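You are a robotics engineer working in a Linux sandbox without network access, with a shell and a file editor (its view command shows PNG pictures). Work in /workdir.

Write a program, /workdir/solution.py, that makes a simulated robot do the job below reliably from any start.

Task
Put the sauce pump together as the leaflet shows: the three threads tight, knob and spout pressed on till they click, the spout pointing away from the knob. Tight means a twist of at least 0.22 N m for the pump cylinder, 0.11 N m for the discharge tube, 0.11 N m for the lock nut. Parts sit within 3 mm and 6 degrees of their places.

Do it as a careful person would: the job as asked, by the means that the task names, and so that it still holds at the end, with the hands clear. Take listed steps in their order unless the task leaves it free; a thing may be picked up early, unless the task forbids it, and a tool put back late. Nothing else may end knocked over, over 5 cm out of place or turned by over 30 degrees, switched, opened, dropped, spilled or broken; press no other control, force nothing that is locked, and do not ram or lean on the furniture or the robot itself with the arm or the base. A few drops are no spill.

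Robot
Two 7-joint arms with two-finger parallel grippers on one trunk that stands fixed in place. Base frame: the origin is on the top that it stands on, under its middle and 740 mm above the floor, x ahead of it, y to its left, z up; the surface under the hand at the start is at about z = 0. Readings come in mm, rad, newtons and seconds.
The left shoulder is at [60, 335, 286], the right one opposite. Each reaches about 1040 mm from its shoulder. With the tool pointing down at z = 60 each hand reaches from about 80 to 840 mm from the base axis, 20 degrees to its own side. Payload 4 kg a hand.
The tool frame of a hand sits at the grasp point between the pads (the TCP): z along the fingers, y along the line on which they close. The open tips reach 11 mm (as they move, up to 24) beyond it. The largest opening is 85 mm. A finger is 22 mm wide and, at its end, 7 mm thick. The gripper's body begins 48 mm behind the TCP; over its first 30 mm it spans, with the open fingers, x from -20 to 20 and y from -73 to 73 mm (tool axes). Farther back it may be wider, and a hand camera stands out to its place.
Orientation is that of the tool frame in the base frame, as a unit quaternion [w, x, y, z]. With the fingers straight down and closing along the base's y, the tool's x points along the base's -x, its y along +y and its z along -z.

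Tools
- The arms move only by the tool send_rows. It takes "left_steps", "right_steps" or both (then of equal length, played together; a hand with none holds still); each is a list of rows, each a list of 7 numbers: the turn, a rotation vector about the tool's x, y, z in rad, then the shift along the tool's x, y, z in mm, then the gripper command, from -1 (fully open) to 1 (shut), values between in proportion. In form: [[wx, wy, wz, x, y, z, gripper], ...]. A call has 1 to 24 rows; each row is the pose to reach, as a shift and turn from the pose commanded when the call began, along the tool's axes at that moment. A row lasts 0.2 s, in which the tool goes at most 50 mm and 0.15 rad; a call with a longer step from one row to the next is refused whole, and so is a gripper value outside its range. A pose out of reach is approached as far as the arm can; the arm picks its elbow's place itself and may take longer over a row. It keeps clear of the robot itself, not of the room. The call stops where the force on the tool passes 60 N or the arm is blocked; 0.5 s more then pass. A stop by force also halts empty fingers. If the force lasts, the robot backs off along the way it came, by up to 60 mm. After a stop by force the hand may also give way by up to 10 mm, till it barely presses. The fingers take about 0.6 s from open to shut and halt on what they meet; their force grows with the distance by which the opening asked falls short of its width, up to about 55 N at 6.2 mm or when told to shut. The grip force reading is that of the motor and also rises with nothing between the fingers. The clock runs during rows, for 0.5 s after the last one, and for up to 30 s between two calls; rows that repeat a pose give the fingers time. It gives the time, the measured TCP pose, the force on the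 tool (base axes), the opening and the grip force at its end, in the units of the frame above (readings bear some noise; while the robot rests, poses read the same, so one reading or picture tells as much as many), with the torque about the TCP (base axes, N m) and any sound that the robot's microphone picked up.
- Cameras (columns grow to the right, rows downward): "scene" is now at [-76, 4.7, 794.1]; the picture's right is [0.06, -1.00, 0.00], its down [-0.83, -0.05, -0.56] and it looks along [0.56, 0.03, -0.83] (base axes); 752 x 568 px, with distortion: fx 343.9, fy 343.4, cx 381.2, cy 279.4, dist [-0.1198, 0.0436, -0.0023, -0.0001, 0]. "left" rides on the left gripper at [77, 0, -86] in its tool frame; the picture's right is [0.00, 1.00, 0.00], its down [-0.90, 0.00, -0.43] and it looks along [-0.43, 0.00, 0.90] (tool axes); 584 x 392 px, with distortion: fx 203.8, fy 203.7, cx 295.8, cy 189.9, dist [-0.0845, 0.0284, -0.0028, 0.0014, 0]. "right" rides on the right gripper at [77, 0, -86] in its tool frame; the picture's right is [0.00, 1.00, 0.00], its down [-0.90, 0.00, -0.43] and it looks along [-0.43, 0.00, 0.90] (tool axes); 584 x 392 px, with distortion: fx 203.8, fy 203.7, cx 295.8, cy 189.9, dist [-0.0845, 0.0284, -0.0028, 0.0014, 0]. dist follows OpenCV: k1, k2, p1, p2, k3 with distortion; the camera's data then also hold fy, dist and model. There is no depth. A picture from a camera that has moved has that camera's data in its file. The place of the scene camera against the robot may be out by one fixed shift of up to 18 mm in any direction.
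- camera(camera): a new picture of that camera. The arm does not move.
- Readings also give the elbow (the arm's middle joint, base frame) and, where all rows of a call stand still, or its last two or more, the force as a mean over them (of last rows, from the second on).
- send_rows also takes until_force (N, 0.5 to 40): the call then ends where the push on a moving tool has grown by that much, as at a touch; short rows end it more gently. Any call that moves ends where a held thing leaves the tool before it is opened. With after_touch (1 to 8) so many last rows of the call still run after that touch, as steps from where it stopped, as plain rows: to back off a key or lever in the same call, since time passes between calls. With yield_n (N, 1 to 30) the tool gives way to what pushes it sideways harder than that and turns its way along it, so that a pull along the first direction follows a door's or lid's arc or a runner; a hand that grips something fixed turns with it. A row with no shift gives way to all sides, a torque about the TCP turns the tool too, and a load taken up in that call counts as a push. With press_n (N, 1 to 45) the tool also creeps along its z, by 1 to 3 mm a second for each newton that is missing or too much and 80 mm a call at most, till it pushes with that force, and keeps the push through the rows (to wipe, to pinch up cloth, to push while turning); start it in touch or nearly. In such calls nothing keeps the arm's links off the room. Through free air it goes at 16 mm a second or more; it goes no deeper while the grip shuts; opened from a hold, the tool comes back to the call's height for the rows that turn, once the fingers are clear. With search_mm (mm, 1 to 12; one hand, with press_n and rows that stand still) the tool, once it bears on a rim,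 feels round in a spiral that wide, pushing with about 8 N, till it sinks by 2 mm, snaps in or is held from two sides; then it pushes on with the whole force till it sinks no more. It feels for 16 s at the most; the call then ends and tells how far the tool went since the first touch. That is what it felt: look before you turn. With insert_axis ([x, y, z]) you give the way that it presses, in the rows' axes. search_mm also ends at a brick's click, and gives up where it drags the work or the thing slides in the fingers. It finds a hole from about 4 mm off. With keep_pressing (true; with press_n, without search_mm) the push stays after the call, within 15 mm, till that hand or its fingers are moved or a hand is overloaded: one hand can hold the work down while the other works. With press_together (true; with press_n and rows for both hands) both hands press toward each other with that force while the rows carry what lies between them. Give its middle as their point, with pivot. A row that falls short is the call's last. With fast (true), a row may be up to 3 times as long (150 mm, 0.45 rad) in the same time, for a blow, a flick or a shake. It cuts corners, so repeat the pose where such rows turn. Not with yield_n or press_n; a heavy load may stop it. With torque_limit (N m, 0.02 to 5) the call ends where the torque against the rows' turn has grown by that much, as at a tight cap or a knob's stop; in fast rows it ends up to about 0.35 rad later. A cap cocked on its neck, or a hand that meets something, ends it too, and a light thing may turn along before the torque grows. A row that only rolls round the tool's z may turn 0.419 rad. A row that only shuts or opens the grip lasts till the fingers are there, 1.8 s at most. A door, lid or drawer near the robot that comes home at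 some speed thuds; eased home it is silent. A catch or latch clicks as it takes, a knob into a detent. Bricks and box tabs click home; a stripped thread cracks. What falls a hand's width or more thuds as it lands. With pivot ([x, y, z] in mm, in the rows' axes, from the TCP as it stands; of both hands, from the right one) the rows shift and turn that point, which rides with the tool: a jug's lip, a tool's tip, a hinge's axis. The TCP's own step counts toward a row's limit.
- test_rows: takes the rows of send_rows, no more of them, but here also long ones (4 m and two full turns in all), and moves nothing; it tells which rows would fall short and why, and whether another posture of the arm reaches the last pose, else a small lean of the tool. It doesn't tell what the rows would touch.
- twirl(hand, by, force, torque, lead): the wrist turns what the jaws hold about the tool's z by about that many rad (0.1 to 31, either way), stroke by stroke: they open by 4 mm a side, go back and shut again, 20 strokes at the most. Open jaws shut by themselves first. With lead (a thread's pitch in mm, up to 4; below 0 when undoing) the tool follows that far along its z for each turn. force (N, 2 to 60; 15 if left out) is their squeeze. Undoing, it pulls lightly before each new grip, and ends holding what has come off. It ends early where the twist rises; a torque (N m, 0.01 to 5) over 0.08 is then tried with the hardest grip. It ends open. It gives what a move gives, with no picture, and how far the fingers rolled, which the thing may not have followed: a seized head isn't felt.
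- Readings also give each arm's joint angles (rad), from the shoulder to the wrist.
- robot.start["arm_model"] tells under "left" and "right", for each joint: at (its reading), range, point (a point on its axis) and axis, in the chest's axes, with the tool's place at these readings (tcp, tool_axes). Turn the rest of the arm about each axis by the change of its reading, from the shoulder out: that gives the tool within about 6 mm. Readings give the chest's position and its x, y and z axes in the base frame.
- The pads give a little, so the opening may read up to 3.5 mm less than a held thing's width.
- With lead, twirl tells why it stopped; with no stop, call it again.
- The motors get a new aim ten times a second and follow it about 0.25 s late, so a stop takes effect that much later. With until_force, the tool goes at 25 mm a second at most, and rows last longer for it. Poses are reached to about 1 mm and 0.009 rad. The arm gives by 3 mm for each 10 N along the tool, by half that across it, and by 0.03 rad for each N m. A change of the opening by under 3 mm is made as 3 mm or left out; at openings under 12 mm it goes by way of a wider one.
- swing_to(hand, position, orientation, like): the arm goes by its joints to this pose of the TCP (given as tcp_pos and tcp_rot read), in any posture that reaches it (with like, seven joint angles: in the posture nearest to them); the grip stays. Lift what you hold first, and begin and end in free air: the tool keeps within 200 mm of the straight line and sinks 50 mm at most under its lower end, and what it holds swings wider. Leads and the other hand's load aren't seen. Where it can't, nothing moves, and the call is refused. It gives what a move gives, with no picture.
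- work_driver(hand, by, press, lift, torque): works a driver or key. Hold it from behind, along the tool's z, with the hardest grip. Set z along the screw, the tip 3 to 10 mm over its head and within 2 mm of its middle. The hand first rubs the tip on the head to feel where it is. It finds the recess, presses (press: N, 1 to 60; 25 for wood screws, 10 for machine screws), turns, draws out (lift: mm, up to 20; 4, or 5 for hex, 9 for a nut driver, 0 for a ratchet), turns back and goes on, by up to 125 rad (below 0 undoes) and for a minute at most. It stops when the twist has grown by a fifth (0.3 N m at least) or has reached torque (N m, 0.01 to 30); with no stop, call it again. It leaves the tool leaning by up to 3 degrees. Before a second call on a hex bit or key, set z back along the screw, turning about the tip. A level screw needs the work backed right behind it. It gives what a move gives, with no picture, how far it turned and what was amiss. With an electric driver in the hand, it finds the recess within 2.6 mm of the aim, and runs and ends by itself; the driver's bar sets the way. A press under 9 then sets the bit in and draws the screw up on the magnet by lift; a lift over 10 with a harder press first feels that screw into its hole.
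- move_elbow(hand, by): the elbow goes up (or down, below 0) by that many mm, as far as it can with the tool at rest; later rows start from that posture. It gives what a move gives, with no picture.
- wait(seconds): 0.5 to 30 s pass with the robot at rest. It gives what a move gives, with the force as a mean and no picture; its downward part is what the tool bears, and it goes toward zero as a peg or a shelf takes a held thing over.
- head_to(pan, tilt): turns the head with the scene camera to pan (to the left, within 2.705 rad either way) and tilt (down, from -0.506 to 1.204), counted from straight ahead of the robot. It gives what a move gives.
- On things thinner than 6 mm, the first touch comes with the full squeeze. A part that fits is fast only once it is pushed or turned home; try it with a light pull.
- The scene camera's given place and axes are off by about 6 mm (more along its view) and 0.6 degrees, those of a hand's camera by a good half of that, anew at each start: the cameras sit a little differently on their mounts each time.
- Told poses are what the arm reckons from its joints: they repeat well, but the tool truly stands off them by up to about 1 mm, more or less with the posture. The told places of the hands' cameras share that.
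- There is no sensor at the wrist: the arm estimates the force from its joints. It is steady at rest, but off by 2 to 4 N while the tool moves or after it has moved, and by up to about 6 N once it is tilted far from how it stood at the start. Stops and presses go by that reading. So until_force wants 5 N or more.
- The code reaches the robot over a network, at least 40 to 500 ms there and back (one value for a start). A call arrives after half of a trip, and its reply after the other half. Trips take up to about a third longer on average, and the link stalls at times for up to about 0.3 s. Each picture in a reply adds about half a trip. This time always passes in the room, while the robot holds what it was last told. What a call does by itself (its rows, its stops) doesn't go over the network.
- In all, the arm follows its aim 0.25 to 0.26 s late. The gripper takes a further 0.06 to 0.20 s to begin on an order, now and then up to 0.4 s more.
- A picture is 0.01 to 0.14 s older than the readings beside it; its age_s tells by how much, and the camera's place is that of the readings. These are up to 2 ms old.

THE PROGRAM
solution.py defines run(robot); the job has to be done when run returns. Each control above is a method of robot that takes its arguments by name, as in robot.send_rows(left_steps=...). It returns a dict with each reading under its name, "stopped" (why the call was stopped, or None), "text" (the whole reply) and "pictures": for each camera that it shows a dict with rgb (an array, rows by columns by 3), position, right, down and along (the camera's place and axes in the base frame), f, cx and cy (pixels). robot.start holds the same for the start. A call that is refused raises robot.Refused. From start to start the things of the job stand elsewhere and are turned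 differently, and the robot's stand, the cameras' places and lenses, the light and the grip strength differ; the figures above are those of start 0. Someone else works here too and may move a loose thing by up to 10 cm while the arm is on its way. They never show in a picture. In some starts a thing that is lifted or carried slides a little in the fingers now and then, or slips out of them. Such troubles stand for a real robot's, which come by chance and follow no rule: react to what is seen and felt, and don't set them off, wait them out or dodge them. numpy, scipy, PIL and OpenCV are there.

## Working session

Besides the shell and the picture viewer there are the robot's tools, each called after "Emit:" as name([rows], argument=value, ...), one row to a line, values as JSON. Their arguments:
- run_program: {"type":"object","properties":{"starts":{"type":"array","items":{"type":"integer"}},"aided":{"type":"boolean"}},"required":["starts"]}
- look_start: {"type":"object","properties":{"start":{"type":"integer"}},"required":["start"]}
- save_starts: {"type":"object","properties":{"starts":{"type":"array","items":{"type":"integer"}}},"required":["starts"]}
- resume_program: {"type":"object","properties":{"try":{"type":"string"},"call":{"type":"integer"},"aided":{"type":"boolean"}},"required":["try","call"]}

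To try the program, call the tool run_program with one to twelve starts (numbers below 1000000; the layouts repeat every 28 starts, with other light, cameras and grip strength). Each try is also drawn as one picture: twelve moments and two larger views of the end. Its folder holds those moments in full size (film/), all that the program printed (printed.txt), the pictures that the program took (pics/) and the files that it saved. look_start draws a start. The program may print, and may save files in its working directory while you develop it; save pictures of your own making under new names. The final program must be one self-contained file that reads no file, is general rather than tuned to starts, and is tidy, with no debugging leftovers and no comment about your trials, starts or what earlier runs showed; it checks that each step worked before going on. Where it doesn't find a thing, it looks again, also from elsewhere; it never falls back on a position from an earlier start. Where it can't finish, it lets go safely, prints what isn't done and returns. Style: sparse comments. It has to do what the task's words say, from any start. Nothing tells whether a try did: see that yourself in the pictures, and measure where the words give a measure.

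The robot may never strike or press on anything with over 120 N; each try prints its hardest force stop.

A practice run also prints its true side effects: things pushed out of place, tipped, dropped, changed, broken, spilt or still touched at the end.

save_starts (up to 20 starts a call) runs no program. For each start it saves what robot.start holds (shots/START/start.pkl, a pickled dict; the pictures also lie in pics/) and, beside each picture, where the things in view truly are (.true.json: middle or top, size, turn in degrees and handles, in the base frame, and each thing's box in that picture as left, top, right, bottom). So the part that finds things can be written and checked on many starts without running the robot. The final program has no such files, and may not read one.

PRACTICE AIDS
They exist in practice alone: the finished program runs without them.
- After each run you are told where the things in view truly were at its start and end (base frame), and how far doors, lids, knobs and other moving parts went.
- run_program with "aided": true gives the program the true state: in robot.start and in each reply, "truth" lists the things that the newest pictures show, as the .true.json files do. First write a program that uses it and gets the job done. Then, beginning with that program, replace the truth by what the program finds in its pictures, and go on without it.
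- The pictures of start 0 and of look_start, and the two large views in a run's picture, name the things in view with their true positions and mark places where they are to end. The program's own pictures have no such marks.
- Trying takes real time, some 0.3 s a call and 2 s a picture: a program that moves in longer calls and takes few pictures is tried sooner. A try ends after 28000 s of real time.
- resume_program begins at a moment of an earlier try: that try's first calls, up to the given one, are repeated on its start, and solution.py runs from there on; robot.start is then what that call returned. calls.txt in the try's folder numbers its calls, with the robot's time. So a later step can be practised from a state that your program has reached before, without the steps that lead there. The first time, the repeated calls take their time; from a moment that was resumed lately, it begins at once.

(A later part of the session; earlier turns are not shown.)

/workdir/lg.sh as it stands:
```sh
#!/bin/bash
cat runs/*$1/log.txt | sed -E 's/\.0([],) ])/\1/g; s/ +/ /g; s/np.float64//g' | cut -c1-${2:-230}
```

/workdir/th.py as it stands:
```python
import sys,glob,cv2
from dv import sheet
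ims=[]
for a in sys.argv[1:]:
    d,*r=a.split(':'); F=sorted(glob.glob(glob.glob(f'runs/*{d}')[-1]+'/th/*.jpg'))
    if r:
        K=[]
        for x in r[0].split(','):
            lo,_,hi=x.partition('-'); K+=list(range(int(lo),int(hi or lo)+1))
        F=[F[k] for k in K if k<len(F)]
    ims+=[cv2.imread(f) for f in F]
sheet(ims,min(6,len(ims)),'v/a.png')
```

Emit:
run_program(starts=[84,85,86,87,88,89,90,91,93,94,100,108])

```text
start 84: the program ran to its end; ended at 2339 s after 1231 calls; force stops 0; side effects: none; picture: runs/052_start84/film.png
truly, at the start (base frame, mm): large valve ball middle [496.0, 169.0, 20.0], turned 116.0 degrees; small valve ball middle [296.0, -35.0, 7.0], turned -10.0 degrees; cylinder seal middle [651.0, -28.0, 23.0], turned 135.0 degrees; plunger middle [651.0, -170.0, 96.0], turned -152.0 degrees; bridge plate middle [435.0, 230.0, 24.0], turned 135.0 degrees; guide bush middle [648.0, 74.0, 20.0], turned 135.0 degrees; gauging collar middle [752.0, -108.0, 22.0], turned 135.0 degrees; gauging collar middle [706.0, -154.0, 22.0], turned 135.0 degrees; return spring middle [538.0, -167.0, 37.0], turned 110.0 degrees; spring washer middle [516.0, 106.0, 24.0], turned 135.0 degrees; pump cylinder middle [588.0, -62.0, 33.0], turned -71.0 degrees; discharge tube middle [624.0, -96.0, 25.0], turned -75.0 degrees; lock nut middle [332.0, 60.0, 18.0], turned -134.0 degrees; pump knob middle [347.0, 165.0, 28.0], turned -57.0 degrees; pump spout middle [243.0, 91.0, 20.0], turned 24.0 degrees; sauce pump leaflet middle [354.0, -260.0, 133.0], turned 131.0 degrees
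truly, at the end (base frame, mm): cylinder seal middle [505.0, -25.0, 28.0], turned -120.0 degrees; plunger middle [504.0, -26.0, 134.0], turned -103.0 degrees; bridge plate middle [487.0, -8.0, 119.0], turned 134.0 degrees; guide bush middle [504.0, -26.0, 124.0], turned 127.0 degrees; gauging collar middle [504.0, -26.0, 146.0], turned 133.0 degrees; gauging collar middle [504.0, -26.0, 136.0], turned 111.0 degrees; return spring middle [504.0, -26.0, 176.0], turned 59.0 degrees; spring washer middle [504.0, -26.0, 203.0], turned 112.0 degrees; pump cylinder middle [504.0, -26.0, 73.0], turned -11.0 degrees; discharge tube middle [461.0, 19.0, 94.0], turned -176.0 degrees; lock nut middle [461.0, 19.0, 127.0], turned 150.0 degrees; pump knob middle [504.0, -26.0, 224.0], turned -81.0 degrees; pump spout middle [443.0, 40.0, 171.0], turned 131.0 degrees; sauce pump leaflet middle [354.0, -260.0, 133.0], turned 131.0 degrees
seal: the seal does not sit in the fingers as it should
seal: the seal does not sit in the fingers as it should
seal: the seal is not on the pump
discharge tube: the right arm found no way to [ 511. -122.  105.]
plunger: the plunger slipped from the fingers
guide bush: the guide bush would not go down to its seat
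guide bush: the guide bush would not go down to its seat
DONE []

start 85: the program ran to its end; ended at 2399 s after 1236 calls; force stops 0; side effects: none; picture: runs/052_start85/film.png
truly, at the start (base frame, mm): large valve ball middle [807.0, -57.0, 8.0], turned 0.0 degrees; small valve ball middle [480.0, 141.0, 19.0], turned 83.0 degrees; cylinder seal middle [651.0, -28.0, 23.0], turned 135.0 degrees; plunger middle [481.0, -112.0, 96.0], turned 40.0 degrees; bridge plate middle [435.0, 230.0, 24.0], turned 135.0 degrees; guide bush middle [726.0, -27.0, 20.0], turned -178.0 degrees; gauging collar middle [752.0, -108.0, 22.0], turned 135.0 degrees; gauging collar middle [706.0, -154.0, 22.0], turned 135.0 degrees; return spring middle [599.0, 177.0, 8.0], turned -32.0 degrees; spring washer middle [516.0, 106.0, 24.0], turned 135.0 degrees; pump cylinder middle [608.0, -253.0, 33.0], turned 12.0 degrees; discharge tube middle [243.0, 118.0, 23.0], turned -159.0 degrees; lock nut middle [416.0, 162.0, 18.0], turned -143.0 degrees; pump knob middle [401.0, -30.0, 28.0], turned -44.0 degrees; pump spout middle [360.0, 39.0, 21.0], turned 179.0 degrees; pump drying board middle [516.0, 21.0, 13.0], turned 135.0 degrees
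truly, at the end (base frame, mm): cylinder seal middle [507.0, -24.0, 28.0], turned 177.0 degrees; plunger middle [509.0, -24.0, 134.0], turned 59.0 degrees; bridge plate middle [492.0, -5.0, 119.0], turned 131.0 degrees; guide bush middle [509.0, -23.0, 124.0], turned -158.0 degrees; gauging collar middle [515.0, -57.0, 126.0], turned -129.0 degrees; gauging collar middle [509.0, -23.0, 136.0], turned 134.0 degrees; return spring middle [508.0, -24.0, 166.0], turned -89.0 degrees; spring washer middle [509.0, -24.0, 194.0], turned 157.0 degrees; pump cylinder middle [508.0, -24.0, 73.0], turned 104.0 degrees; discharge tube middle [467.0, 22.0, 94.0], turned -82.0 degrees; lock nut middle [467.0, 22.0, 127.0], turned -155.0 degrees; pump knob middle [509.0, -24.0, 224.0], turned -91.0 degrees; pump spout middle [447.0, 42.0, 171.0], turned 133.0 degrees
discharge tube: the discharge tube slipped from the fingers
second collar: the second collar is not to be found
washer: the washer is not to be found
spout: the spout slipped from the fingers
DONE ['the second collar is hard to see on the pump, though it lies nowhere else', 'the washer is hard to see on the pump, though it lies nowhere else']

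start 86: the program ran to its end; ended at 1075 s after 525 calls; force stops 0; side effects: none; picture: runs/052_start86/film.png
truly, at the start (base frame, mm): large valve ball middle [736.0, -27.0, 20.0], turned 143.0 degrees; small valve ball middle [543.0, 24.0, 19.0], turned -35.0 degrees; cylinder seal middle [686.0, -63.0, 23.0], turned 135.0 degrees; plunger middle [698.0, -222.0, 96.0], turned -24.0 degrees; bridge plate middle [470.0, 195.0, 24.0], turned 135.0 degrees; guide bush middle [511.0, -128.0, 20.0], turned 60.0 degrees; gauging collar middle [787.0, -143.0, 22.0], turned 135.0 degrees; gauging collar middle [741.0, -189.0, 22.0], turned 135.0 degrees; return spring middle [602.0, 77.0, 37.0], turned 137.0 degrees; spring washer middle [552.0, 71.0, 24.0], turned 135.0 degrees; pump cylinder middle [626.0, -135.0, 33.0], turned -157.0 degrees; discharge tube middle [379.0, -93.0, 13.0], turned 24.0 degrees; lock nut middle [634.0, 33.0, 18.0], turned 141.0 degrees; pump knob middle [394.0, 139.0, 28.0], turned 116.0 degrees; pump spout middle [548.0, 150.0, 21.0], turned 46.0 degrees; sauce pump leaflet middle [310.0, -211.0, 133.0], turned 141.0 degrees
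truly, at the end (base frame, mm): cylinder seal middle [539.0, -62.0, 28.0], turned 149.0 degrees; plunger middle [539.0, -61.0, 134.0], turned 20.0 degrees; bridge plate middle [381.0, 40.0, 25.0], turned -136.0 degrees; guide bush middle [512.0, -127.0, 20.0], turned 60.0 degrees; gauging collar middle [787.0, -143.0, 22.0], turned 135.0 degrees; gauging collar middle [742.0, -189.0, 22.0], turned 135.0 degrees; return spring middle [603.0, 77.0, 37.0], turned 137.0 degrees; spring washer middle [552.0, 71.0, 24.0], turned 135.0 degrees; pump cylinder middle [539.0, -61.0, 73.0], turned 13.0 degrees; discharge tube middle [496.0, -17.0, 94.0], turned 61.0 degrees; lock nut middle [634.0, 33.0, 18.0], turned 141.0 degrees; pump knob middle [394.0, 140.0, 28.0], turned 116.0 degrees; pump spout middle [548.0, 150.0, 21.0], turned 46.0 degrees; sauce pump leaflet middle [310.0, -211.0, 133.0], turned 141.0 degrees
cylinder: the cylinder slipped from the fingers
cylinder: the cylinder slipped from the fingers
discharge tube: the discharge tube slipped from the fingers
bridge plate: the bridge plate slipped from the fingers
bridge plate: no hand can take the bridge plate
bridge plate: no hand can take the bridge plate
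bridge plate: no hand can take the bridge plate
bridge plate: no hand can take the bridge plate
bridge plate: no hand can take the bridge plate
bridge plate: no hand can take the bridge plate
bridge plate: no hand can take the bridge plate
try: r=f(s,*a,**k)
           ~^^^^^^^^^^
  File "solution.py", line 2203, in carry_out
    raise Trouble(f"the {name} could not be mounted")
<run_path>.Trouble: the bridge plate could not be mounted

start 87: the program ran to its end; ended at 1860 s after 1005 calls; force stops 0; side effects: none; picture: runs/052_start87/film.png
truly, at the start (base frame, mm): large valve ball middle [353.0, 149.0, 20.0], turned -157.0 degrees; small valve ball middle [474.0, -95.0, 19.0], turned -147.0 degrees; cylinder seal middle [651.0, -28.0, 23.0], turned 135.0 degrees; plunger middle [768.0, -51.0, 96.0], turned -170.0 degrees; bridge plate middle [435.0, 230.0, 24.0], turned 135.0 degrees; guide bush middle [603.0, 50.0, 20.0], turned 79.0 degrees; gauging collar middle [752.0, -108.0, 22.0], turned 135.0 degrees; gauging collar middle [706.0, -154.0, 22.0], turned 135.0 degrees; return spring middle [534.0, 138.0, 37.0], turned 49.0 degrees; spring washer middle [516.0, 106.0, 24.0], turned 135.0 degrees; pump cylinder middle [586.0, -82.0, 33.0], turned 157.0 degrees; discharge tube middle [514.0, -193.0, 18.0], turned -165.0 degrees; lock nut middle [466.0, 118.0, 18.0], turned 46.0 degrees; pump knob middle [379.0, -18.0, 28.0], turned -53.0 degrees; pump spout middle [537.0, 73.0, 23.0], turned 43.0 degrees; sauce pump leaflet middle [305.0, -218.0, 133.0], turned 129.0 degrees
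truly, at the end (base frame, mm): cylinder seal middle [506.0, -24.0, 28.0], turned 88.0 degrees; plunger middle [506.0, -25.0, 134.0], turned 121.0 degrees; bridge plate middle [490.0, -8.0, 119.0], turned 134.0 degrees; guide bush middle [506.0, -25.0, 124.0], turned 74.0 degrees; gauging collar middle [507.0, -25.0, 146.0], turned 95.0 degrees; gauging collar middle [507.0, -25.0, 136.0], turned 175.0 degrees; return spring middle [508.0, -26.0, 176.0], turned 66.0 degrees; spring washer middle [507.0, -25.0, 203.0], turned 151.0 degrees; pump cylinder middle [506.0, -25.0, 73.0], turned -116.0 degrees; discharge tube middle [464.0, 20.0, 94.0], turned -169.0 degrees; lock nut middle [464.0, 20.0, 127.0], turned 15.0 degrees; pump knob middle [506.0, -25.0, 224.0], turned -78.0 degrees; pump spout middle [445.0, 41.0, 171.0], turned 132.0 degrees; sauce pump leaflet middle [305.0, -218.0, 133.0], turned 129.0 degrees
cylinder: the cylinder slipped from the fingers
cylinder: the cylinder slipped from the fingers
DONE []

start 88: the program ran to its end; ended at 4656 s after 2367 calls; force stops 0; side effects: sp collar1 on the floor; picture: runs/052_start88/film.png
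truly, at the start (base frame, mm): large valve ball middle [612.0, 83.0, 20.0], turned 103.0 degrees; small valve ball middle [644.0, 32.0, 19.0], turned 103.0 degrees; cylinder seal middle [615.0, 7.0, 23.0], turned 135.0 degrees; plunger middle [713.0, 7.0, 96.0], turned -75.0 degrees; bridge plate middle [400.0, 265.0, 24.0], turned 135.0 degrees; guide bush middle [514.0, -187.0, 13.0], turned -70.0 degrees; gauging collar middle [716.0, -73.0, 22.0], turned 135.0 degrees; gauging collar middle [670.0, -119.0, 22.0], turned 135.0 degrees; return spring middle [402.0, 117.0, 37.0], turned 72.0 degrees; spring washer middle [481.0, 141.0, 24.0], turned 135.0 degrees; pump cylinder middle [436.0, -91.0, 32.0], turned -26.0 degrees; discharge tube middle [263.0, 94.0, 23.0], turned -93.0 degrees; lock nut middle [346.0, 175.0, 18.0], turned -103.0 degrees; pump knob middle [356.0, 1.0, 28.0], turned 65.0 degrees; pump spout middle [223.0, 178.0, 20.0], turned -44.0 degrees; sauce pump leaflet middle [277.0, -184.0, 133.0], turned 141.0 degrees
truly, at the end (base frame, mm): cylinder seal middle [457.0, -1.0, 28.0], turned 105.0 degrees; plunger middle [444.0, -7.0, 135.0], turned -172.0 degrees; bridge plate middle [438.0, 17.0, 119.0], turned 108.0 degrees; guide bush middle [446.0, -6.0, 125.0], turned 72.0 degrees; gauging collar middle [494.0, 18.0, 17.0], turned 114.0 degrees; return spring middle [546.0, 45.0, 23.0], turned -80.0 degrees; spring washer middle [481.0, 142.0, 24.0], turned 135.0 degrees; pump cylinder middle [457.0, -1.0, 73.0], turned 65.0 degrees; discharge tube middle [426.0, 53.0, 94.0], turned -69.0 degrees; lock nut middle [426.0, 53.0, 127.0], turned -122.0 degrees; pump knob middle [357.0, 1.0, 28.0], turned 65.0 degrees; pump spout middle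 [223.0, 183.0, 16.0], turned -38.0 degrees
lock nut: the fingers missed the bridge plate
guide bush: the guide bush would not go down to its seat
guide bush: the guide bush would not go down to its seat
guide bush: the guide bush would not go down to its seat
guide bush: the guide bush would not go down to its seat
guide bush: the guide bush would not go down to its seat
guide bush: the guide bush would not go down to its seat
first collar: the first collar is not on the pump
first collar: the first collar is not on the pump
first collar: no hand can take the first collar
first collar: the first collar is not to be found
second collar: the second collar is not to be found
spring: the spring is not on the pump
spring: the spring is not on the pump
spring: the spring is not on the pump
spring: the spring is not on the pump
spring: the spring is not on the pump
spring: the spring is not on the pump
spring: the spring is not on the pump
spring: the spring is not on the pump
g
    try: r=f(s,*a,**k)
           ~^^^^^^^^^^
  File "solution.py", line 2203, in carry_out
    raise Trouble(f"the {name} could not be mounted")
<run_path>.Trouble: the spring could not be mounted

start 89: the program ran to its end; ended at 2006 s after 1059 calls; force stops 0; side effects: none; picture: runs/052_start89/film.png
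truly, at the start (base frame, mm): large valve ball middle [624.0, 62.0, 20.0], turned -106.0 degrees; small valve ball middle [581.0, -10.0, 19.0], turned -102.0 degrees; cylinder seal middle [651.0, -28.0, 23.0], turned 135.0 degrees; plunger middle [598.0, 106.0, 96.0], turned -83.0 degrees; bridge plate middle [435.0, 230.0, 24.0], turned 135.0 degrees; guide bush middle [537.0, 174.0, 20.0], turned -161.0 degrees; gauging collar middle [752.0, -108.0, 22.0], turned 135.0 degrees; gauging collar middle [706.0, -154.0, 22.0], turned 135.0 degrees; return spring middle [444.0, -142.0, 8.0], turned 149.0 degrees; spring washer middle [516.0, 106.0, 24.0], turned 135.0 degrees; pump cylinder middle [554.0, -66.0, 33.0], turned 139.0 degrees; discharge tube middle [370.0, 137.0, 25.0], turned 118.0 degrees; lock nut middle [346.0, 21.0, 18.0], turned -26.0 degrees; pump knob middle [323.0, 84.0, 28.0], turned -54.0 degrees; pump spout middle [286.0, 181.0, 20.0], turned -72.0 degrees; sauce pump leaflet middle [275.0, -158.0, 133.0], turned 131.0 degrees
truly, at the end (base frame, mm): cylinder seal middle [505.0, -26.0, 28.0], turned 179.0 degrees; plunger middle [505.0, -26.0, 134.0], turned -84.0 degrees; bridge plate middle [488.0, -10.0, 119.0], turned 134.0 degrees; guide bush middle [505.0, -26.0, 124.0], turned 171.0 degrees; gauging collar middle [505.0, -26.0, 146.0], turned 110.0 degrees; gauging collar middle [505.0, -26.0, 136.0], turned -179.0 degrees; return spring middle [503.0, -25.0, 176.0], turned 111.0 degrees; spring washer middle [504.0, -26.0, 203.0], turned 157.0 degrees; pump cylinder middle [505.0, -26.0, 73.0], turned -164.0 degrees; discharge tube middle [462.0, 18.0, 94.0], turned -77.0 degrees; lock nut middle [462.0, 18.0, 127.0], turned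 -31.0 degrees; pump knob middle [505.0, -26.0, 224.0], turned -55.0 degrees; pump spout middle [443.0, 39.0, 171.0], turned 133.0 degrees
seal: the seal does not sit in the fingers as it should
DONE []

start 90: the program ran to its end; ended at 2159 s after 1096 calls; force stops 0; side effects: none; picture: runs/052_start90/film.png
truly, at the start (base frame, mm): large valve ball middle [444.0, -40.0, 20.0], turned -108.0 degrees; small valve ball middle [220.0, -5.0, 19.0], turned 105.0 degrees; cylinder seal middle [580.0, -99.0, 23.0], turned 135.0 degrees; plunger middle [571.0, -202.0, 96.0], turned 80.0 degrees; bridge plate middle [364.0, 159.0, 24.0], turned 135.0 degrees; guide bush middle [465.0, -253.0, 20.0], turned 132.0 degrees; gauging collar middle [681.0, -179.0, 22.0], turned 135.0 degrees; gauging collar middle [635.0, -225.0, 22.0], turned 135.0 degrees; return spring middle [493.0, -326.0, 24.0], turned -68.0 degrees; spring washer middle [445.0, 36.0, 24.0], turned 135.0 degrees; pump cylinder middle [737.0, -133.0, 31.0], turned 46.0 degrees; discharge tube middle [508.0, -4.0, 25.0], turned 138.0 degrees; lock nut middle [432.0, -191.0, 18.0], turned -25.0 degrees; pump knob middle [340.0, -20.0, 28.0], turned 71.0 degrees; pump spout middle [302.0, 32.0, 21.0], turned -178.0 degrees; sauce pump leaflet middle [269.0, -277.0, 133.0], turned 140.0 degrees
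truly, at the end (base frame, mm): cylinder seal middle [434.0, -99.0, 28.0], turned 101.0 degrees; plunger middle [434.0, -100.0, 134.0], turned 120.0 degrees; bridge plate middle [419.0, -83.0, 119.0], turned 130.0 degrees; guide bush middle [434.0, -101.0, 124.0], turned 106.0 degrees; gauging collar middle [434.0, -101.0, 146.0], turned 154.0 degrees; gauging collar middle [434.0, -100.0, 136.0], turned 128.0 degrees; return spring middle [434.0, -99.0, 176.0], turned 17.0 degrees; spring washer middle [435.0, -100.0, 203.0], turned 108.0 degrees; pump cylinder middle [434.0, -100.0, 73.0], turned 104.0 degrees; discharge tube middle [394.0, -53.0, 94.0], turned -124.0 degrees; lock nut middle [394.0, -53.0, 127.0], turned -85.0 degrees; pump knob middle [434.0, -100.0, 224.0], turned 48.0 degrees; pump spout middle [377.0, -31.0, 171.0], turned 127.0 degrees; sauce pump leaflet middle [268.0, -278.0, 133.0], turned 140.0 degrees
DONE []

start 91: the program ran to its end; ended at 1540 s after 920 calls; force stops 0; side effects: none; picture: runs/052_start91/film.png
truly, at the start (base frame, mm): large valve ball middle [615.0, -42.0, 20.0], turned -124.0 degrees; small valve ball middle [372.0, 359.0, 7.0], turned -159.0 degrees; cylinder seal middle [635.0, 7.0, 23.0], turned 135.0 degrees; plunger middle [663.0, -187.0, 96.0], turned -100.0 degrees; bridge plate middle [419.0, 265.0, 24.0], turned 135.0 degrees; guide bush middle [577.0, -134.0, 20.0], turned 150.0 degrees; gauging collar middle [736.0, -73.0, 22.0], turned 135.0 degrees; gauging collar middle [690.0, -119.0, 22.0], turned 135.0 degrees; return spring middle [639.0, 103.0, 37.0], turned -170.0 degrees; spring washer middle [501.0, 142.0, 24.0], turned 135.0 degrees; pump cylinder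 middle [563.0, 200.0, 31.0], turned 5.0 degrees; discharge tube middle [339.0, 145.0, 25.0], turned 107.0 degrees; lock nut middle [379.0, 34.0, 18.0], turned -35.0 degrees; pump knob middle [318.0, 55.0, 28.0], turned -55.0 degrees; pump spout middle [448.0, -102.0, 16.0], turned 121.0 degrees; sauce pump leaflet middle [255.0, -145.0, 133.0], turned 131.0 degrees
truly, at the end (base frame, mm): cylinder seal middle [491.0, 8.0, 28.0], turned 149.0 degrees; plunger middle [490.0, 7.0, 134.0], turned -57.0 degrees; bridge plate middle [473.0, 25.0, 119.0], turned 134.0 degrees; guide bush middle [490.0, 7.0, 124.0], turned 156.0 degrees; gauging collar middle [491.0, 7.0, 146.0], turned 109.0 degrees; gauging collar middle [490.0, 7.0, 136.0], turned 173.0 degrees; return spring middle [491.0, 8.0, 176.0], turned -166.0 degrees; spring washer middle [490.0, 7.0, 203.0], turned 116.0 degrees; pump cylinder middle [490.0, 7.0, 73.0], turned -133.0 degrees; discharge tube middle [448.0, 52.0, 94.0], turned 74.0 degrees; lock nut middle [448.0, 52.0, 127.0], turned -147.0 degrees; pump knob middle [490.0, 7.0, 224.0], turned -80.0 degrees; pump spout middle [429.0, 72.0, 171.0], turned 133.0 degrees
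DONE []

start 93: the program ran to its end; ended at 2202 s after 1136 calls; force stops 0; side effects: none; picture: runs/052_start93/film.png
truly, at the start (base frame, mm): large valve ball middle [569.0, -167.0, 20.0], turned 147.0 degrees; small valve ball middle [376.0, 58.0, 19.0], turned 42.0 degrees; cylinder seal middle [651.0, -99.0, 23.0], turned 135.0 degrees; plunger middle [717.0, -404.0, 10.0], turned 44.0 degrees; bridge plate middle [435.0, 159.0, 24.0], turned 135.0 degrees; guide bush middle [618.0, -185.0, 20.0], turned -78.0 degrees; gauging collar middle [752.0, -179.0, 22.0], turned 135.0 degrees; gauging collar middle [706.0, -225.0, 22.0], turned 135.0 degrees; return spring middle [438.0, -145.0, 37.0], turned 47.0 degrees; spring washer middle [516.0, 36.0, 24.0], turned 135.0 degrees; pump cylinder middle [575.0, -235.0, 33.0], turned 71.0 degrees; discharge tube middle [474.0, -182.0, 25.0], turned 82.0 degrees; lock nut middle [539.0, -46.0, 18.0], turned -81.0 degrees; pump knob middle [396.0, -30.0, 28.0], turned -52.0 degrees; pump spout middle [392.0, 88.0, 21.0], turned -37.0 degrees; pump body middle [484.0, -81.0, 25.0], turned 135.0 degrees
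truly, at the end (base frame, mm): cylinder seal middle [507.0, -94.0, 28.0], turned 149.0 degrees; plunger middle [507.0, -95.0, 134.0], turned -80.0 degrees; bridge plate middle [491.0, -78.0, 119.0], turned 133.0 degrees; guide bush middle [507.0, -95.0, 124.0], turned -67.0 degrees; gauging collar middle [507.0, -95.0, 146.0], turned 111.0 degrees; gauging collar middle [507.0, -95.0, 136.0], turned -168.0 degrees; return spring middle [508.0, -94.0, 176.0], turned -21.0 degrees; spring washer middle [507.0, -95.0, 203.0], turned 133.0 degrees; pump cylinder middle [507.0, -95.0, 73.0], turned 91.0 degrees; discharge tube middle [464.0, -50.0, 94.0], turned 81.0 degrees; lock nut middle [464.0, -50.0, 127.0], turned -70.0 degrees; pump knob middle [507.0, -95.0, 224.0], turned 104.0 degrees; pump spout middle [444.0, -31.0, 171.0], turned 136.0 degrees
lock nut: the lock nut slipped from the fingers
spout: the spout slipped from the fingers
spout: the spout slipped from the fingers
DONE []

start 94: the program ran to its end; ended at 2335 s after 1174 calls; force stops 0; side effects: none; picture: runs/052_start94/film.png
truly, at the start (base frame, mm): large valve ball middle [545.0, 152.0, 20.0], turned 157.0 degrees; small valve ball middle [554.0, -7.0, 19.0], turned 134.0 degrees; cylinder seal middle [651.0, -28.0, 23.0], turned 135.0 degrees; plunger middle [542.0, 37.0, 96.0], turned -38.0 degrees; bridge plate middle [435.0, 230.0, 24.0], turned 135.0 degrees; guide bush middle [606.0, 90.0, 20.0], turned -107.0 degrees; gauging collar middle [752.0, -108.0, 22.0], turned 135.0 degrees; gauging collar middle [706.0, -154.0, 22.0], turned 135.0 degrees; return spring middle [819.0, -39.0, 8.0], turned -46.0 degrees; spring washer middle [516.0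, 106.0, 24.0], turned 135.0 degrees; pump cylinder middle [353.0, 35.0, 33.0], turned 128.0 degrees; discharge tube middle [487.0, -117.0, 25.0], turned -174.0 degrees; lock nut middle [694.0, 17.0, 18.0], turned 10.0 degrees; pump knob middle [188.0, 50.0, 16.0], turned 72.0 degrees; pump spout middle [363.0, 163.0, 21.0], turned 171.0 degrees; sauce pump leaflet middle [371.0, -262.0, 133.0], turned 138.0 degrees
truly, at the end (base frame, mm): cylinder seal middle [518.0, -21.0, 28.0], turned 80.0 degrees; plunger middle [523.0, -4.0, 135.0], turned -21.0 degrees; bridge plate middle [500.0, 1.0, 119.0], turned 172.0 degrees; guide bush middle [523.0, -5.0, 127.0], turned 101.0 degrees; gauging collar middle [524.0, 0.0, 149.0], turned -130.0 degrees; gauging collar middle [523.0, -2.0, 139.0], turned -126.0 degrees; return spring middle [526.0, 8.0, 178.0], turned -131.0 degrees; spring washer middle [528.0, 13.0, 205.0], turned 165.0 degrees; pump cylinder middle [518.0, -20.0, 73.0], turned 3.0 degrees; discharge tube middle [462.0, 6.0, 94.0], turned -131.0 degrees; lock nut middle [462.0, 6.0, 127.0], turned -17.0 degrees; pump knob middle [529.0, 16.0, 223.0], turned -86.0 degrees; pump spout middle [434.0, 11.0, 171.0], turned 170.0 degrees; sauce pump leaflet middle [371.0, -262.0, 133.0], turned 138.0 degrees
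lock nut: the lock nut slipped from the fingers
spout: the spout would not point the right way
DONE []

start 100: the program ran to its end; ended at 2000 s after 1093 calls; force stops 0; side effects: none; picture: runs/052_start100/film.png
truly, at the start (base frame, mm): large valve ball middle [560.0, -169.0, 20.0], turned -177.0 degrees; small valve ball middle [745.0, -33.0, 19.0], turned 23.0 degrees; cylinder seal middle [686.0, -63.0, 23.0], turned 135.0 degrees; plunger middle [646.0, 43.0, 96.0], turned 11.0 degrees; bridge plate middle [470.0, 195.0, 24.0], turned 135.0 degrees; guide bush middle [802.0, -207.0, 13.0], turned -138.0 degrees; gauging collar middle [787.0, -143.0, 22.0], turned 135.0 degrees; gauging collar middle [741.0, -189.0, 22.0], turned 135.0 degrees; return spring middle [414.0, -66.0, 37.0], turned 48.0 degrees; spring washer middle [552.0, 71.0, 24.0], turned 135.0 degrees; pump cylinder middle [506.0, -134.0, 33.0], turned 45.0 degrees; discharge tube middle [386.0, 112.0, 25.0], turned 71.0 degrees; lock nut middle [318.0, 1.0, 13.0], turned 128.0 degrees; pump knob middle [317.0, 155.0, 28.0], turned 111.0 degrees; pump spout middle [531.0, 108.0, 21.0], turned 62.0 degrees; sauce pump leaflet middle [361.0, -244.0, 133.0], turned 138.0 degrees
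truly, at the end (base frame, mm): cylinder seal middle [543.0, -61.0, 28.0], turned 87.0 degrees; plunger middle [544.0, -62.0, 134.0], turned -15.0 degrees; bridge plate middle [528.0, -45.0, 119.0], turned 130.0 degrees; guide bush middle [544.0, -62.0, 124.0], turned -94.0 degrees; gauging collar middle [544.0, -61.0, 146.0], turned -161.0 degrees; gauging collar middle [544.0, -61.0, 136.0], turned 180.0 degrees; return spring middle [544.0, -61.0, 176.0], turned 22.0 degrees; spring washer middle [544.0, -62.0, 203.0], turned 153.0 degrees; pump cylinder middle [543.0, -62.0, 73.0], turned 120.0 degrees; discharge tube middle [502.0, -15.0, 94.0], turned -57.0 degrees; lock nut middle [502.0, -15.0, 127.0], turned 59.0 degrees; pump knob middle [544.0, -62.0, 224.0], turned 131.0 degrees; pump spout middle [484.0, 6.0, 171.0], turned 131.0 degrees; sauce pump leaflet middle [361.0, -244.0, 133.0], turned 138.0 degrees
DONE []

start 108: the program ran to its end; ended at 883 s after 462 calls; force stops 0; side effects: none; picture: runs/052_start108/film.png
truly, at the start (base frame, mm): large valve ball middle [370.0, 211.0, 20.0], turned -158.0 degrees; small valve ball middle [396.0, 144.0, 19.0], turned 3.0 degrees; cylinder seal middle [651.0, -28.0, 23.0], turned 135.0 degrees; plunger middle [897.0, -160.0, 10.0], turned -135.0 degrees; bridge plate middle [435.0, 230.0, 24.0], turned 135.0 degrees; guide bush middle [539.0, -155.0, 20.0], turned -158.0 degrees; gauging collar middle [752.0, -108.0, 22.0], turned 135.0 degrees; gauging collar middle [706.0, -154.0, 22.0], turned 135.0 degrees; return spring middle [700.0, 16.0, 37.0], turned -4.0 degrees; spring washer middle [516.0, 106.0, 24.0], turned 135.0 degrees; pump cylinder middle [435.0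, -135.0, 26.0], turned -167.0 degrees; discharge tube middle [257.0, 163.0, 23.0], turned 103.0 degrees; lock nut middle [626.0, 101.0, 18.0], turned -141.0 degrees; pump knob middle [353.0, 117.0, 28.0], turned -34.0 degrees; pump spout middle [395.0, -64.0, 17.0], turned 119.0 degrees; sauce pump leaflet middle [256.0, -158.0, 133.0], turned 140.0 degrees
truly, at the end (base frame, mm): large valve ball middle [501.0, -26.0, 34.0], turned 133.0 degrees; small valve ball middle [457.0, 16.0, 33.0], turned -42.0 degrees; cylinder seal middle [590.0, -90.0, 15.0], turned 134.0 degrees; plunger middle [897.0, -160.0, 10.0], turned -135.0 degrees; bridge plate middle [435.0, 230.0, 24.0], turned 135.0 degrees; guide bush middle [539.0, -155.0, 20.0], turned -158.0 degrees; gauging collar middle [752.0, -108.0, 22.0], turned 135.0 degrees; gauging collar middle [706.0, -154.0, 22.0], turned 135.0 degrees; return spring middle [700.0, 16.0, 37.0], turned -4.0 degrees; spring washer middle [516.0, 106.0, 24.0], turned 135.0 degrees; pump cylinder middle [435.0, -135.0, 26.0], turned -167.0 degrees; discharge tube middle [260.0, 163.0, 23.0], turned 45.0 degrees; lock nut middle [626.0, 101.0, 18.0], turned -141.0 degrees; pump knob middle [353.0, 117.0, 28.0], turned -34.0 degrees; pump spout middle [395.0, -64.0, 17.0], turned 119.0 degrees
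seal: the seal does not sit in the fingers as it should
seal: the seal does not sit in the fingers as it should
seal: the seal is not on the pump
seal: the seal is not on the pump
seal: the seal is not on the pump
seal: no hand can take the seal
seal: no hand can take the seal
seal: the seal is not on the pump
n g
    try: r=f(s,*a,**k)
           ~^^^^^^^^^^
  File "solution.py", line 2203, in carry_out
    raise Trouble(f"the {name} could not be mounted")
<run_path>.Trouble: the seal could not be mounted
```

```bash
cd /workdir
for s in 88 94; do echo == $s; ./lg.sh 052_start$s 190 | sed -n '/checkpoint plunger/,/checkpoint lock nut/p' | grep -v " > \|examine\|taken\|mouth off" | awk '/stroke/{n++; if(n>4 && $0!~/STOP/){printf "z%s ",$6; next}} {print}' | head -42; done
```

```text
== 88
[916s c441] === checkpoint plunger
[916s c441] plan bridge plate 0.2s right final w 56 pitch 0 tool tilt 0 -> 0 from [ 205.6 -135.3 23.7] t 0.5
[946s c456] pump 0.4s sup 0.49 moved 0.2 [-2.4 -2.5] -0.6 [73, 74]
[946s c456] held bridge plate 0.62 d [ 0.08 -0.12 0.07] [ 0.2 -0.3 0. ] end [20.07 -0.19 15.45] th 75
[961s c464] probe bridge plate sunk 50.0/48.5 end [ -0.4 0.4 168.5] F [-1. 2. -3.] 
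[968s c467] probe bridge plate sunk 44.7/45 end [ 0.3 -0.1 116.3] F [-1. 2. 2.] 
[979s c473] pump 1.9s sup 0.17 moved 1.2 [-3.5 -2.2] -0.9 [77, 78]
[979s c473] inspect bridge plate like 0.89 d [2.2 0.7 0.1] rot [-0.9 0.1 0.4] [79, 80] True
[990s c477] pump 1.9s sup 0.17 moved 0.3 [-3.4 -1.9] -0.5 [81, 82]
[990s c477] inspect bridge plate like 0.91 d [2.1 0.4 0.1] rot [-1. 0.1 0. ] [83, 84] True
[1001s c481] pump 1.9s sup 0.17 moved 0.2 [-3.4 -1.7] -1.1 [85, 86]
[1001s c481] inspect bridge plate like 0.92 d [ 0. -0.1 0.2] rot [-0.6 0.2 0.5] [87, 88] True
[1015s c489] swivel bridge plate 1.4 
[1021s c493] pump 1.8s sup 0.17 moved 0.1 [-3.3 -1.7] -1.4 [89, 90]
[1021s c493] inspect bridge plate like 0.99 d [ 0.1 -0.8 0.2] rot [-0.5 -0. 1.9] [91, 92] True
[1021s c493] true_plate hole [-21.9 -1.6 116. ] 
[1021s c493] 
[1021s c493] === checkpoint bridge plate
[1021s c493] plan lock nut 0.5s right final w 27.2 pitch 0 tool tilt 1 -> 0 from [179.4 -33.2 18.4] t 0.8
[1051s c507] pump 1.8s sup 0.44 moved 0.4 [-3.1 -2.1] -0.3 [95, 96]
[1051s c507] held lock nut 0.53 d [-0.43 0.02 1.56] [ 0.1 -3.4 0. ] end [-1.44 0.01 27.58] th 97
[1065s c515] probe lock nut sunk 32.4/32 end [ 39.3 -0.6 128.6] F [-0. 5. 1.] 
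[1070s c517] stroke 5 z 154.7 F [-4. 3. 13.] M 0.20 w 28 
[1075s c521] fast True
[1090s c530] stroke 9 z 154.1 F [-2. -5. 15.] M 0.07 w 26.8 
[1105s c539] stroke 9 z 151.3 F [-2. -4. 12.] M -0.02 w 26.4 
[1120s c547] stroke 8 z 153.3 F [-2. 0. 14.] M -0.08 w 26.4 
[1135s c557] stroke 9 z 152.9 F [-1. 1. -3.] M -0.02 w 26.8 STOP
[1149s c571] tighten False need 0.23 8 11 -6 11 5 -5 -2 3 0 2 -8 -4 -17 -13 
z151.8 z150.7 z151.3 [1213s c608] stroke 8 z 150.7 F [-0. 2. -2.] M -0.01 w 26.4 STOP
[1238s c629] tighten False need 0.19 -15 -1 6 5 -4 -5 -9 16 -7 0 -1 -12 3 7 
z147.6 z150.5 z149.4 z147.2 z146.2 z145.9 z146.9 z146.9 z145 z145.6 z145.4 [1431s c755] tighten True need 0.10 19 -19 -2 4 -7 1 0 -36 10 -5 8 4 -7 14 15 16 -3 17 28 25 18 50 
[1448s c763] pump 1.8s sup 0.37 moved 11.3 [-0.6 9. ] -21.4 [99, 100]
[1448s c763] inspect lock nut like 0.91 d [-0.1 -0.2 -0.5] rot [0.2 0. 0. ] [101, 102] True
[1458s c767] pump 2.1s sup 0.21 moved 4.2 [ 2.3 12. ] -28.5 [103, 104]
[1458s c767] inspect bridge plate like 0.56 d [-1.3 -2.3 2.3] rot [0. 1.4 4.3] [105, 106] True
[1466s c771] pump 2.2s sup 0.20 moved 4.6 [ 5.3 15.5] -34.7 [107, 108]
[1466s c771] inspect bridge plate like 0.45 d [0.4 0.3 0.4] rot [-0.3 -0.4 0.6] [109, 110] False
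[1480s c778] ! swivel the fingers missed the bridge plate
[1480s c778] ! true_plate the fingers missed the bridge plate
[1480s c778] PRINT lock nut: the fingers missed the bridge plate
[1486s c782] pump 1.8s sup 0.35 moved 6.3 [ 0.3 11.6] -24.9 [111, 112]
== 94
[861s c429] === checkpoint plunger
[861s c429] plan bridge plate 0.2s right final w 56 pitch 0 tool tilt 1 -> 0 from [ 205.1 -135. 23.7] t 0.6
[888s c444] pump 0.3s sup 0.59 moved 0.6 [ 0. -6.1] -0.7 [70, 71]
[888s c444] held bridge plate 0.64 d [-0.13 0.14 -0.09] [ 0. -0.9 0.4] end [19.86 0.04 15.56] th 72
[900s c452] probe bridge plate sunk 50.5/48.5 end [ 0.1 -0. 168. ] F [ 0. -1. -0.] 
[911s c459] probe bridge plate sunk 44.2/45 end [ -0.6 0.1 116.8] F [-1. -1. 1.] 
[921s c465] pump 1.8s sup 0.21 moved 0.6 [-0.1 -5.5] -0.9 [74, 75]
[921s c465] inspect bridge plate like 1.07 d [-0.4 -1.2 0.1] rot [-0.6 -0.9 0.4] [76, 77] True
[931s c469] pump 1.6s sup 0.22 moved 0.2 [-0.2 -5.8] -1.4 [78, 79]
[931s c469] inspect bridge plate like 1.10 d [-0.4 -1.3 0.3] rot [ 0.2 -0.8 0.9] [80, 81] True
[931s c469] true_plate hole [-24.4 -1.7 116. ] 
[931s c469] 
[931s c469] === checkpoint bridge plate
[931s c469] plan lock nut 0.3s left final w 27.2 pitch 0 tool tilt 1 -> 0 from [-129.4 -166.8 18.6] t 0.9
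[981s c485] ! take the lock nut slipped from the fingers
[981s c485] PRINT lock nut: the lock nut slipped from the fingers
[995s c494] search 1.3s 3 views; missing []
[995s c494] plan lock nut 0.4s left final w 27.2 pitch 0 tool tilt 2 -> 0 from [-130.1 -167. 19.1] t 1.5
[1019s c508] pump 0.4s sup 0.51 moved 1.6 [-1.3 -4.6] -0.9 [86, 87]
[1019s c508] held lock nut 0.55 d [-0.37 -0.08 0.02] [ 0. -0.5 -0. ] end [-0.1 -0.12 26.27] th 88
[1031s c516] probe lock nut sunk 31.1/32 end [ 39.8 0.7 129.9] F [ 0. 1. -1.] 
[1033s c517] stroke 5 z 156.1 F [-4. 5. 14.] M 0.21 w 26.7 
[1038s c521] fast True
[1050s c529] stroke 9 z 156.7 F [-3. 1. 14.] M 0.05 w 27.6 
[1064s c538] stroke 10 z 156.2 F [-4. 1. 13.] M -0.05 w 27.3 
[1077s c546] stroke 9 z 155.6 F [-2. -0. 12.] M 0.04 w 27.6 
z154.3 z153.7 z154 z153.3 z152.6 z152.5 z152.2 z150.7 z150.4 z149.2 z150.2 z148.7 z148.9 z148.7 [1282s c684] tighten True need 0.19 12 2 10 7 9 8 17 21 26 22 23 22 21 18 10 24 34 53 
[1293s c691] pump 1.6s sup 0.41 moved 0.6 [-1.8 -4.4] -1.8 [90, 91]
[1293s c691] inspect lock nut like 0.88 d [ 0.1 -0. 0.1] rot [ 0.6 -0.4 -0. ] [92, 93] True
[1302s c695] pump 1.8s sup 0.27 moved 1 [-1.5 -3.5] -2 [94, 95]
[1302s c695] inspect bridge plate like 1.15 d [-0.5 1. -1. ] rot [-0.2 -0.7 -1.8] [96, 97] True
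[1302s c695] true_plate hole [-24.9 0.1 116. ] 
[1302s c695] 
[1302s c695] === checkpoint lock nut
```

```bash
cd /workdir && for s in 108 84 89; do ./lg.sh 052_start$s 150 | grep "plan seal\|examine seal\|taken seal\|held seal" | head -5; done; for s in 85 86 87 88 90 91 93 94 100; do ./lg.sh 052_start$s 150 | grep "taken seal" | head -1; done
```

```text
[257s c110] plan seal 1.0s right final w 45 pitch 0 tool tilt 1 -> 0 from [-129.9 -105.2 22.7] t 1.2
[266s c115] examine seal 0.3s True [-130.5 -104.4 22.5] t 0 like 1.12 th [20, 21]
[275s c121] taken seal width 43.7/45 now 42.8 grip 0.1
[284s c125] held seal 0.12 d [ 0.31 -0.02 0.02] [ 0. 0.9 -0. ] end [-0.23 -0.02 19.45] th 24
[287s c127] held seal 0.03 d [0.17 0.19 0. ] [ 0. -0. -0.] end [-0.06 0.16 19.46] th 25
[284s c127] plan seal 1.0s left final w 45 pitch 0 tool tilt 1 -> 0 from [-130. -105.2 22.4] t 0.9
[293s c132] examine seal 0.4s True [-129.9 -105.7 22.5] t 0 like 0.92 th [23, 24]
[301s c137] taken seal width 43.2/45 now 43.2 grip 0.1
[308s c141] held seal 0.12 d [-0.03 -0.04 -0.02] [ 0. -0.8 0. ] end [-0.47 -0.05 18.8 ] th 27
[311s c143] held seal 0.03 d [0.01 0.05 0. ] [-0. 0. -0.] end [-0.46 -0. 18.8 ] th 28
[257s c109] plan seal 1.0s left final w 45 pitch 0 tool tilt 1 -> 0 from [-129.9 -104.9 22.6] t 0.7
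[267s c114] examine seal 0.3s True [-129.8 -103.7 22.5] t 0 like 1.15 th [20, 21]
[276s c120] taken seal width 43.2/45 now 42.8 grip 0.1
[284s c124] held seal 0.12 d [0.33 1.12 0.01] [ 0. 0.5 -0. ] end [ 0.11 1.12 19.24] th 24
[288s c126] held seal 0.04 d [-0.15 -0.41 -0.01] [ 0. -0.1 0. ] end [-0.04 0.71 19.23] th 25
[335s c140] taken seal width 43.2/45 now 43.2 grip 0.4
[305s c126] taken seal width 43.2/45 now 43.2 grip 0.9
[287s c123] taken seal width 43.2/45 now 43.7 grip 0.2
[282s c115] taken seal width 43.6/45 now 43.6 grip 0.1
[286s c115] taken seal width 43.1/45 now 43.1 grip 0.5
[282s c134] taken seal width 43.2/45 now 43.2 grip 0.5
[299s c134] taken seal width 43.2/45 now 43.2 grip 0.3
[296s c135] taken seal width 43.5/45 now 43.5 grip 1.7
[310s c141] taken seal width 43.2/45 now 43.2 grip 0.2
```

```bash
cd /workdir; ./lg.sh 052_start108 130 | grep "seal" | grep -v "PRINT\|!\|bearings" | sed -n 7,34p; python3 th.py 052_start108:20,21,24 052_start84:24,27 052_start87:21,22,23 2>&1 | tail -1
```

```text
[302s c138] plan seal 1.0s right final w 45 pitch 0 tool tilt 0 -> 0 from [-130.6 -103.9 22.1] t 0.5
[311s c143] examine seal 0.2s True [-130.4 -103.8 22.5] t 0 like 1.17 th [26, 27]
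[319s c148] taken seal width 43.7/45 now 42.8 grip 0.2
[326s c152] held seal 0.11 d [ 0.51 0.34 -0. ] [-0. -1.1 -0. ] end [ 0.34 0.34 19.33] th 30
[328s c154] held seal 0.02 d [ 0.11 -0.01 0. ] [-0. -0. -0.] end [ 0.45 0.32 19.34] th 31
[339s c165] plan seal 1.0s right final w 45 pitch 0 tool tilt 1 -> 0 from [-130.6 -103.9 21.6] t 1.2
[348s c170] examine seal 0.3s True [-130.2 -103.7 22.5] t 0 like 1.15 th [32, 33]
[355s c174] taken seal width 43.7/45 now 43.1 grip 0.3
[362s c178] held seal 0.26 d [0.68 0.15 0.04] [-0.2 1. 0. ] end [ 1.42 0.16 18.98] th 36
[371s c185] probe seal sunk -1.4/5 end [-23.7 -0.5 39.4] F [ 1. -1. 0.] 
[379s c193] probe seal sunk 6.7/5 end [-24.6 0.2 31.3] F [ 1. -2. 1.] 
[389s c199] inspect seal like 0.35 d [-0.1 0.3 0.3] rot [0. 0. 0.] [40, 41] False
[405s c213] plan seal 1.3s left to [-132. -18. 16.] t0 w 45 pitch 15 tool tilt 26 -> 15 from [-27.8 31. 27.5] t 38.4
[440s c223] examine seal 0.3s True [-26.2 28.9 27.9] t 41.2 like 0.80 th [42, 43]
[449s c229] taken seal width 43.7/45 now 43.1 grip 0.1
[455s c231] held seal 0.02 d [ 0.05 -0.28 0.01] [ 0. 0. -0.] end [-0.35 -0.26 25.11] th 44
[461s c235] plan seal 0.6s left final w 45 pitch 0 tool tilt 0 -> 0 from [-132. -18. 14.5] t 0.0
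[470s c240] search 0.6s 2 views; missing ['seal']
[496s c250] examine seal 3.8s False [-30.1 31.2 27.6] t 39.7 like 0.93 th [45, 46]
[496s c250] plan seal 1.4s right to [-132. -18. 16.] t0 w 45 pitch 45 tool tilt 21 -> 45 from [-30.1 31.2 27.6] t 39.7
[509s c255] examine seal 0.3s True [-30. 31.1 27.7] t 40.1 like 0.90 th [47, 48]
[517s c261] taken seal width 43.1/45 now 43.1 grip 0.4
[519s c263] held seal 0.40 d [ 0.33 0.58 -0.19] [ 0.2 -0.3 -0.2] end [ 8.16 0.56 21.41] th 49
[525s c267] plan seal 0.6s right final w 45 pitch 0 tool tilt 0 -> 0 from [-132. -18. 14.5] t 0.0
[532s c272] examine seal 0.3s True [-132.1 -16.9 14.5] t 0 like 1.13 th [50, 51]
[541s c278] taken seal width 43.1/45 now 43.1 grip 0.1
[548s c282] held seal 0.11 d [0.64 0.03 0.02] [ 0. 0.4 -0. ] end [ 0.19 0.03 23.86] th 54
[558s c290] probe seal sunk 6.2/5 end [-23.9 0.5 31.8] F [ 1. -1. 0.] 
```

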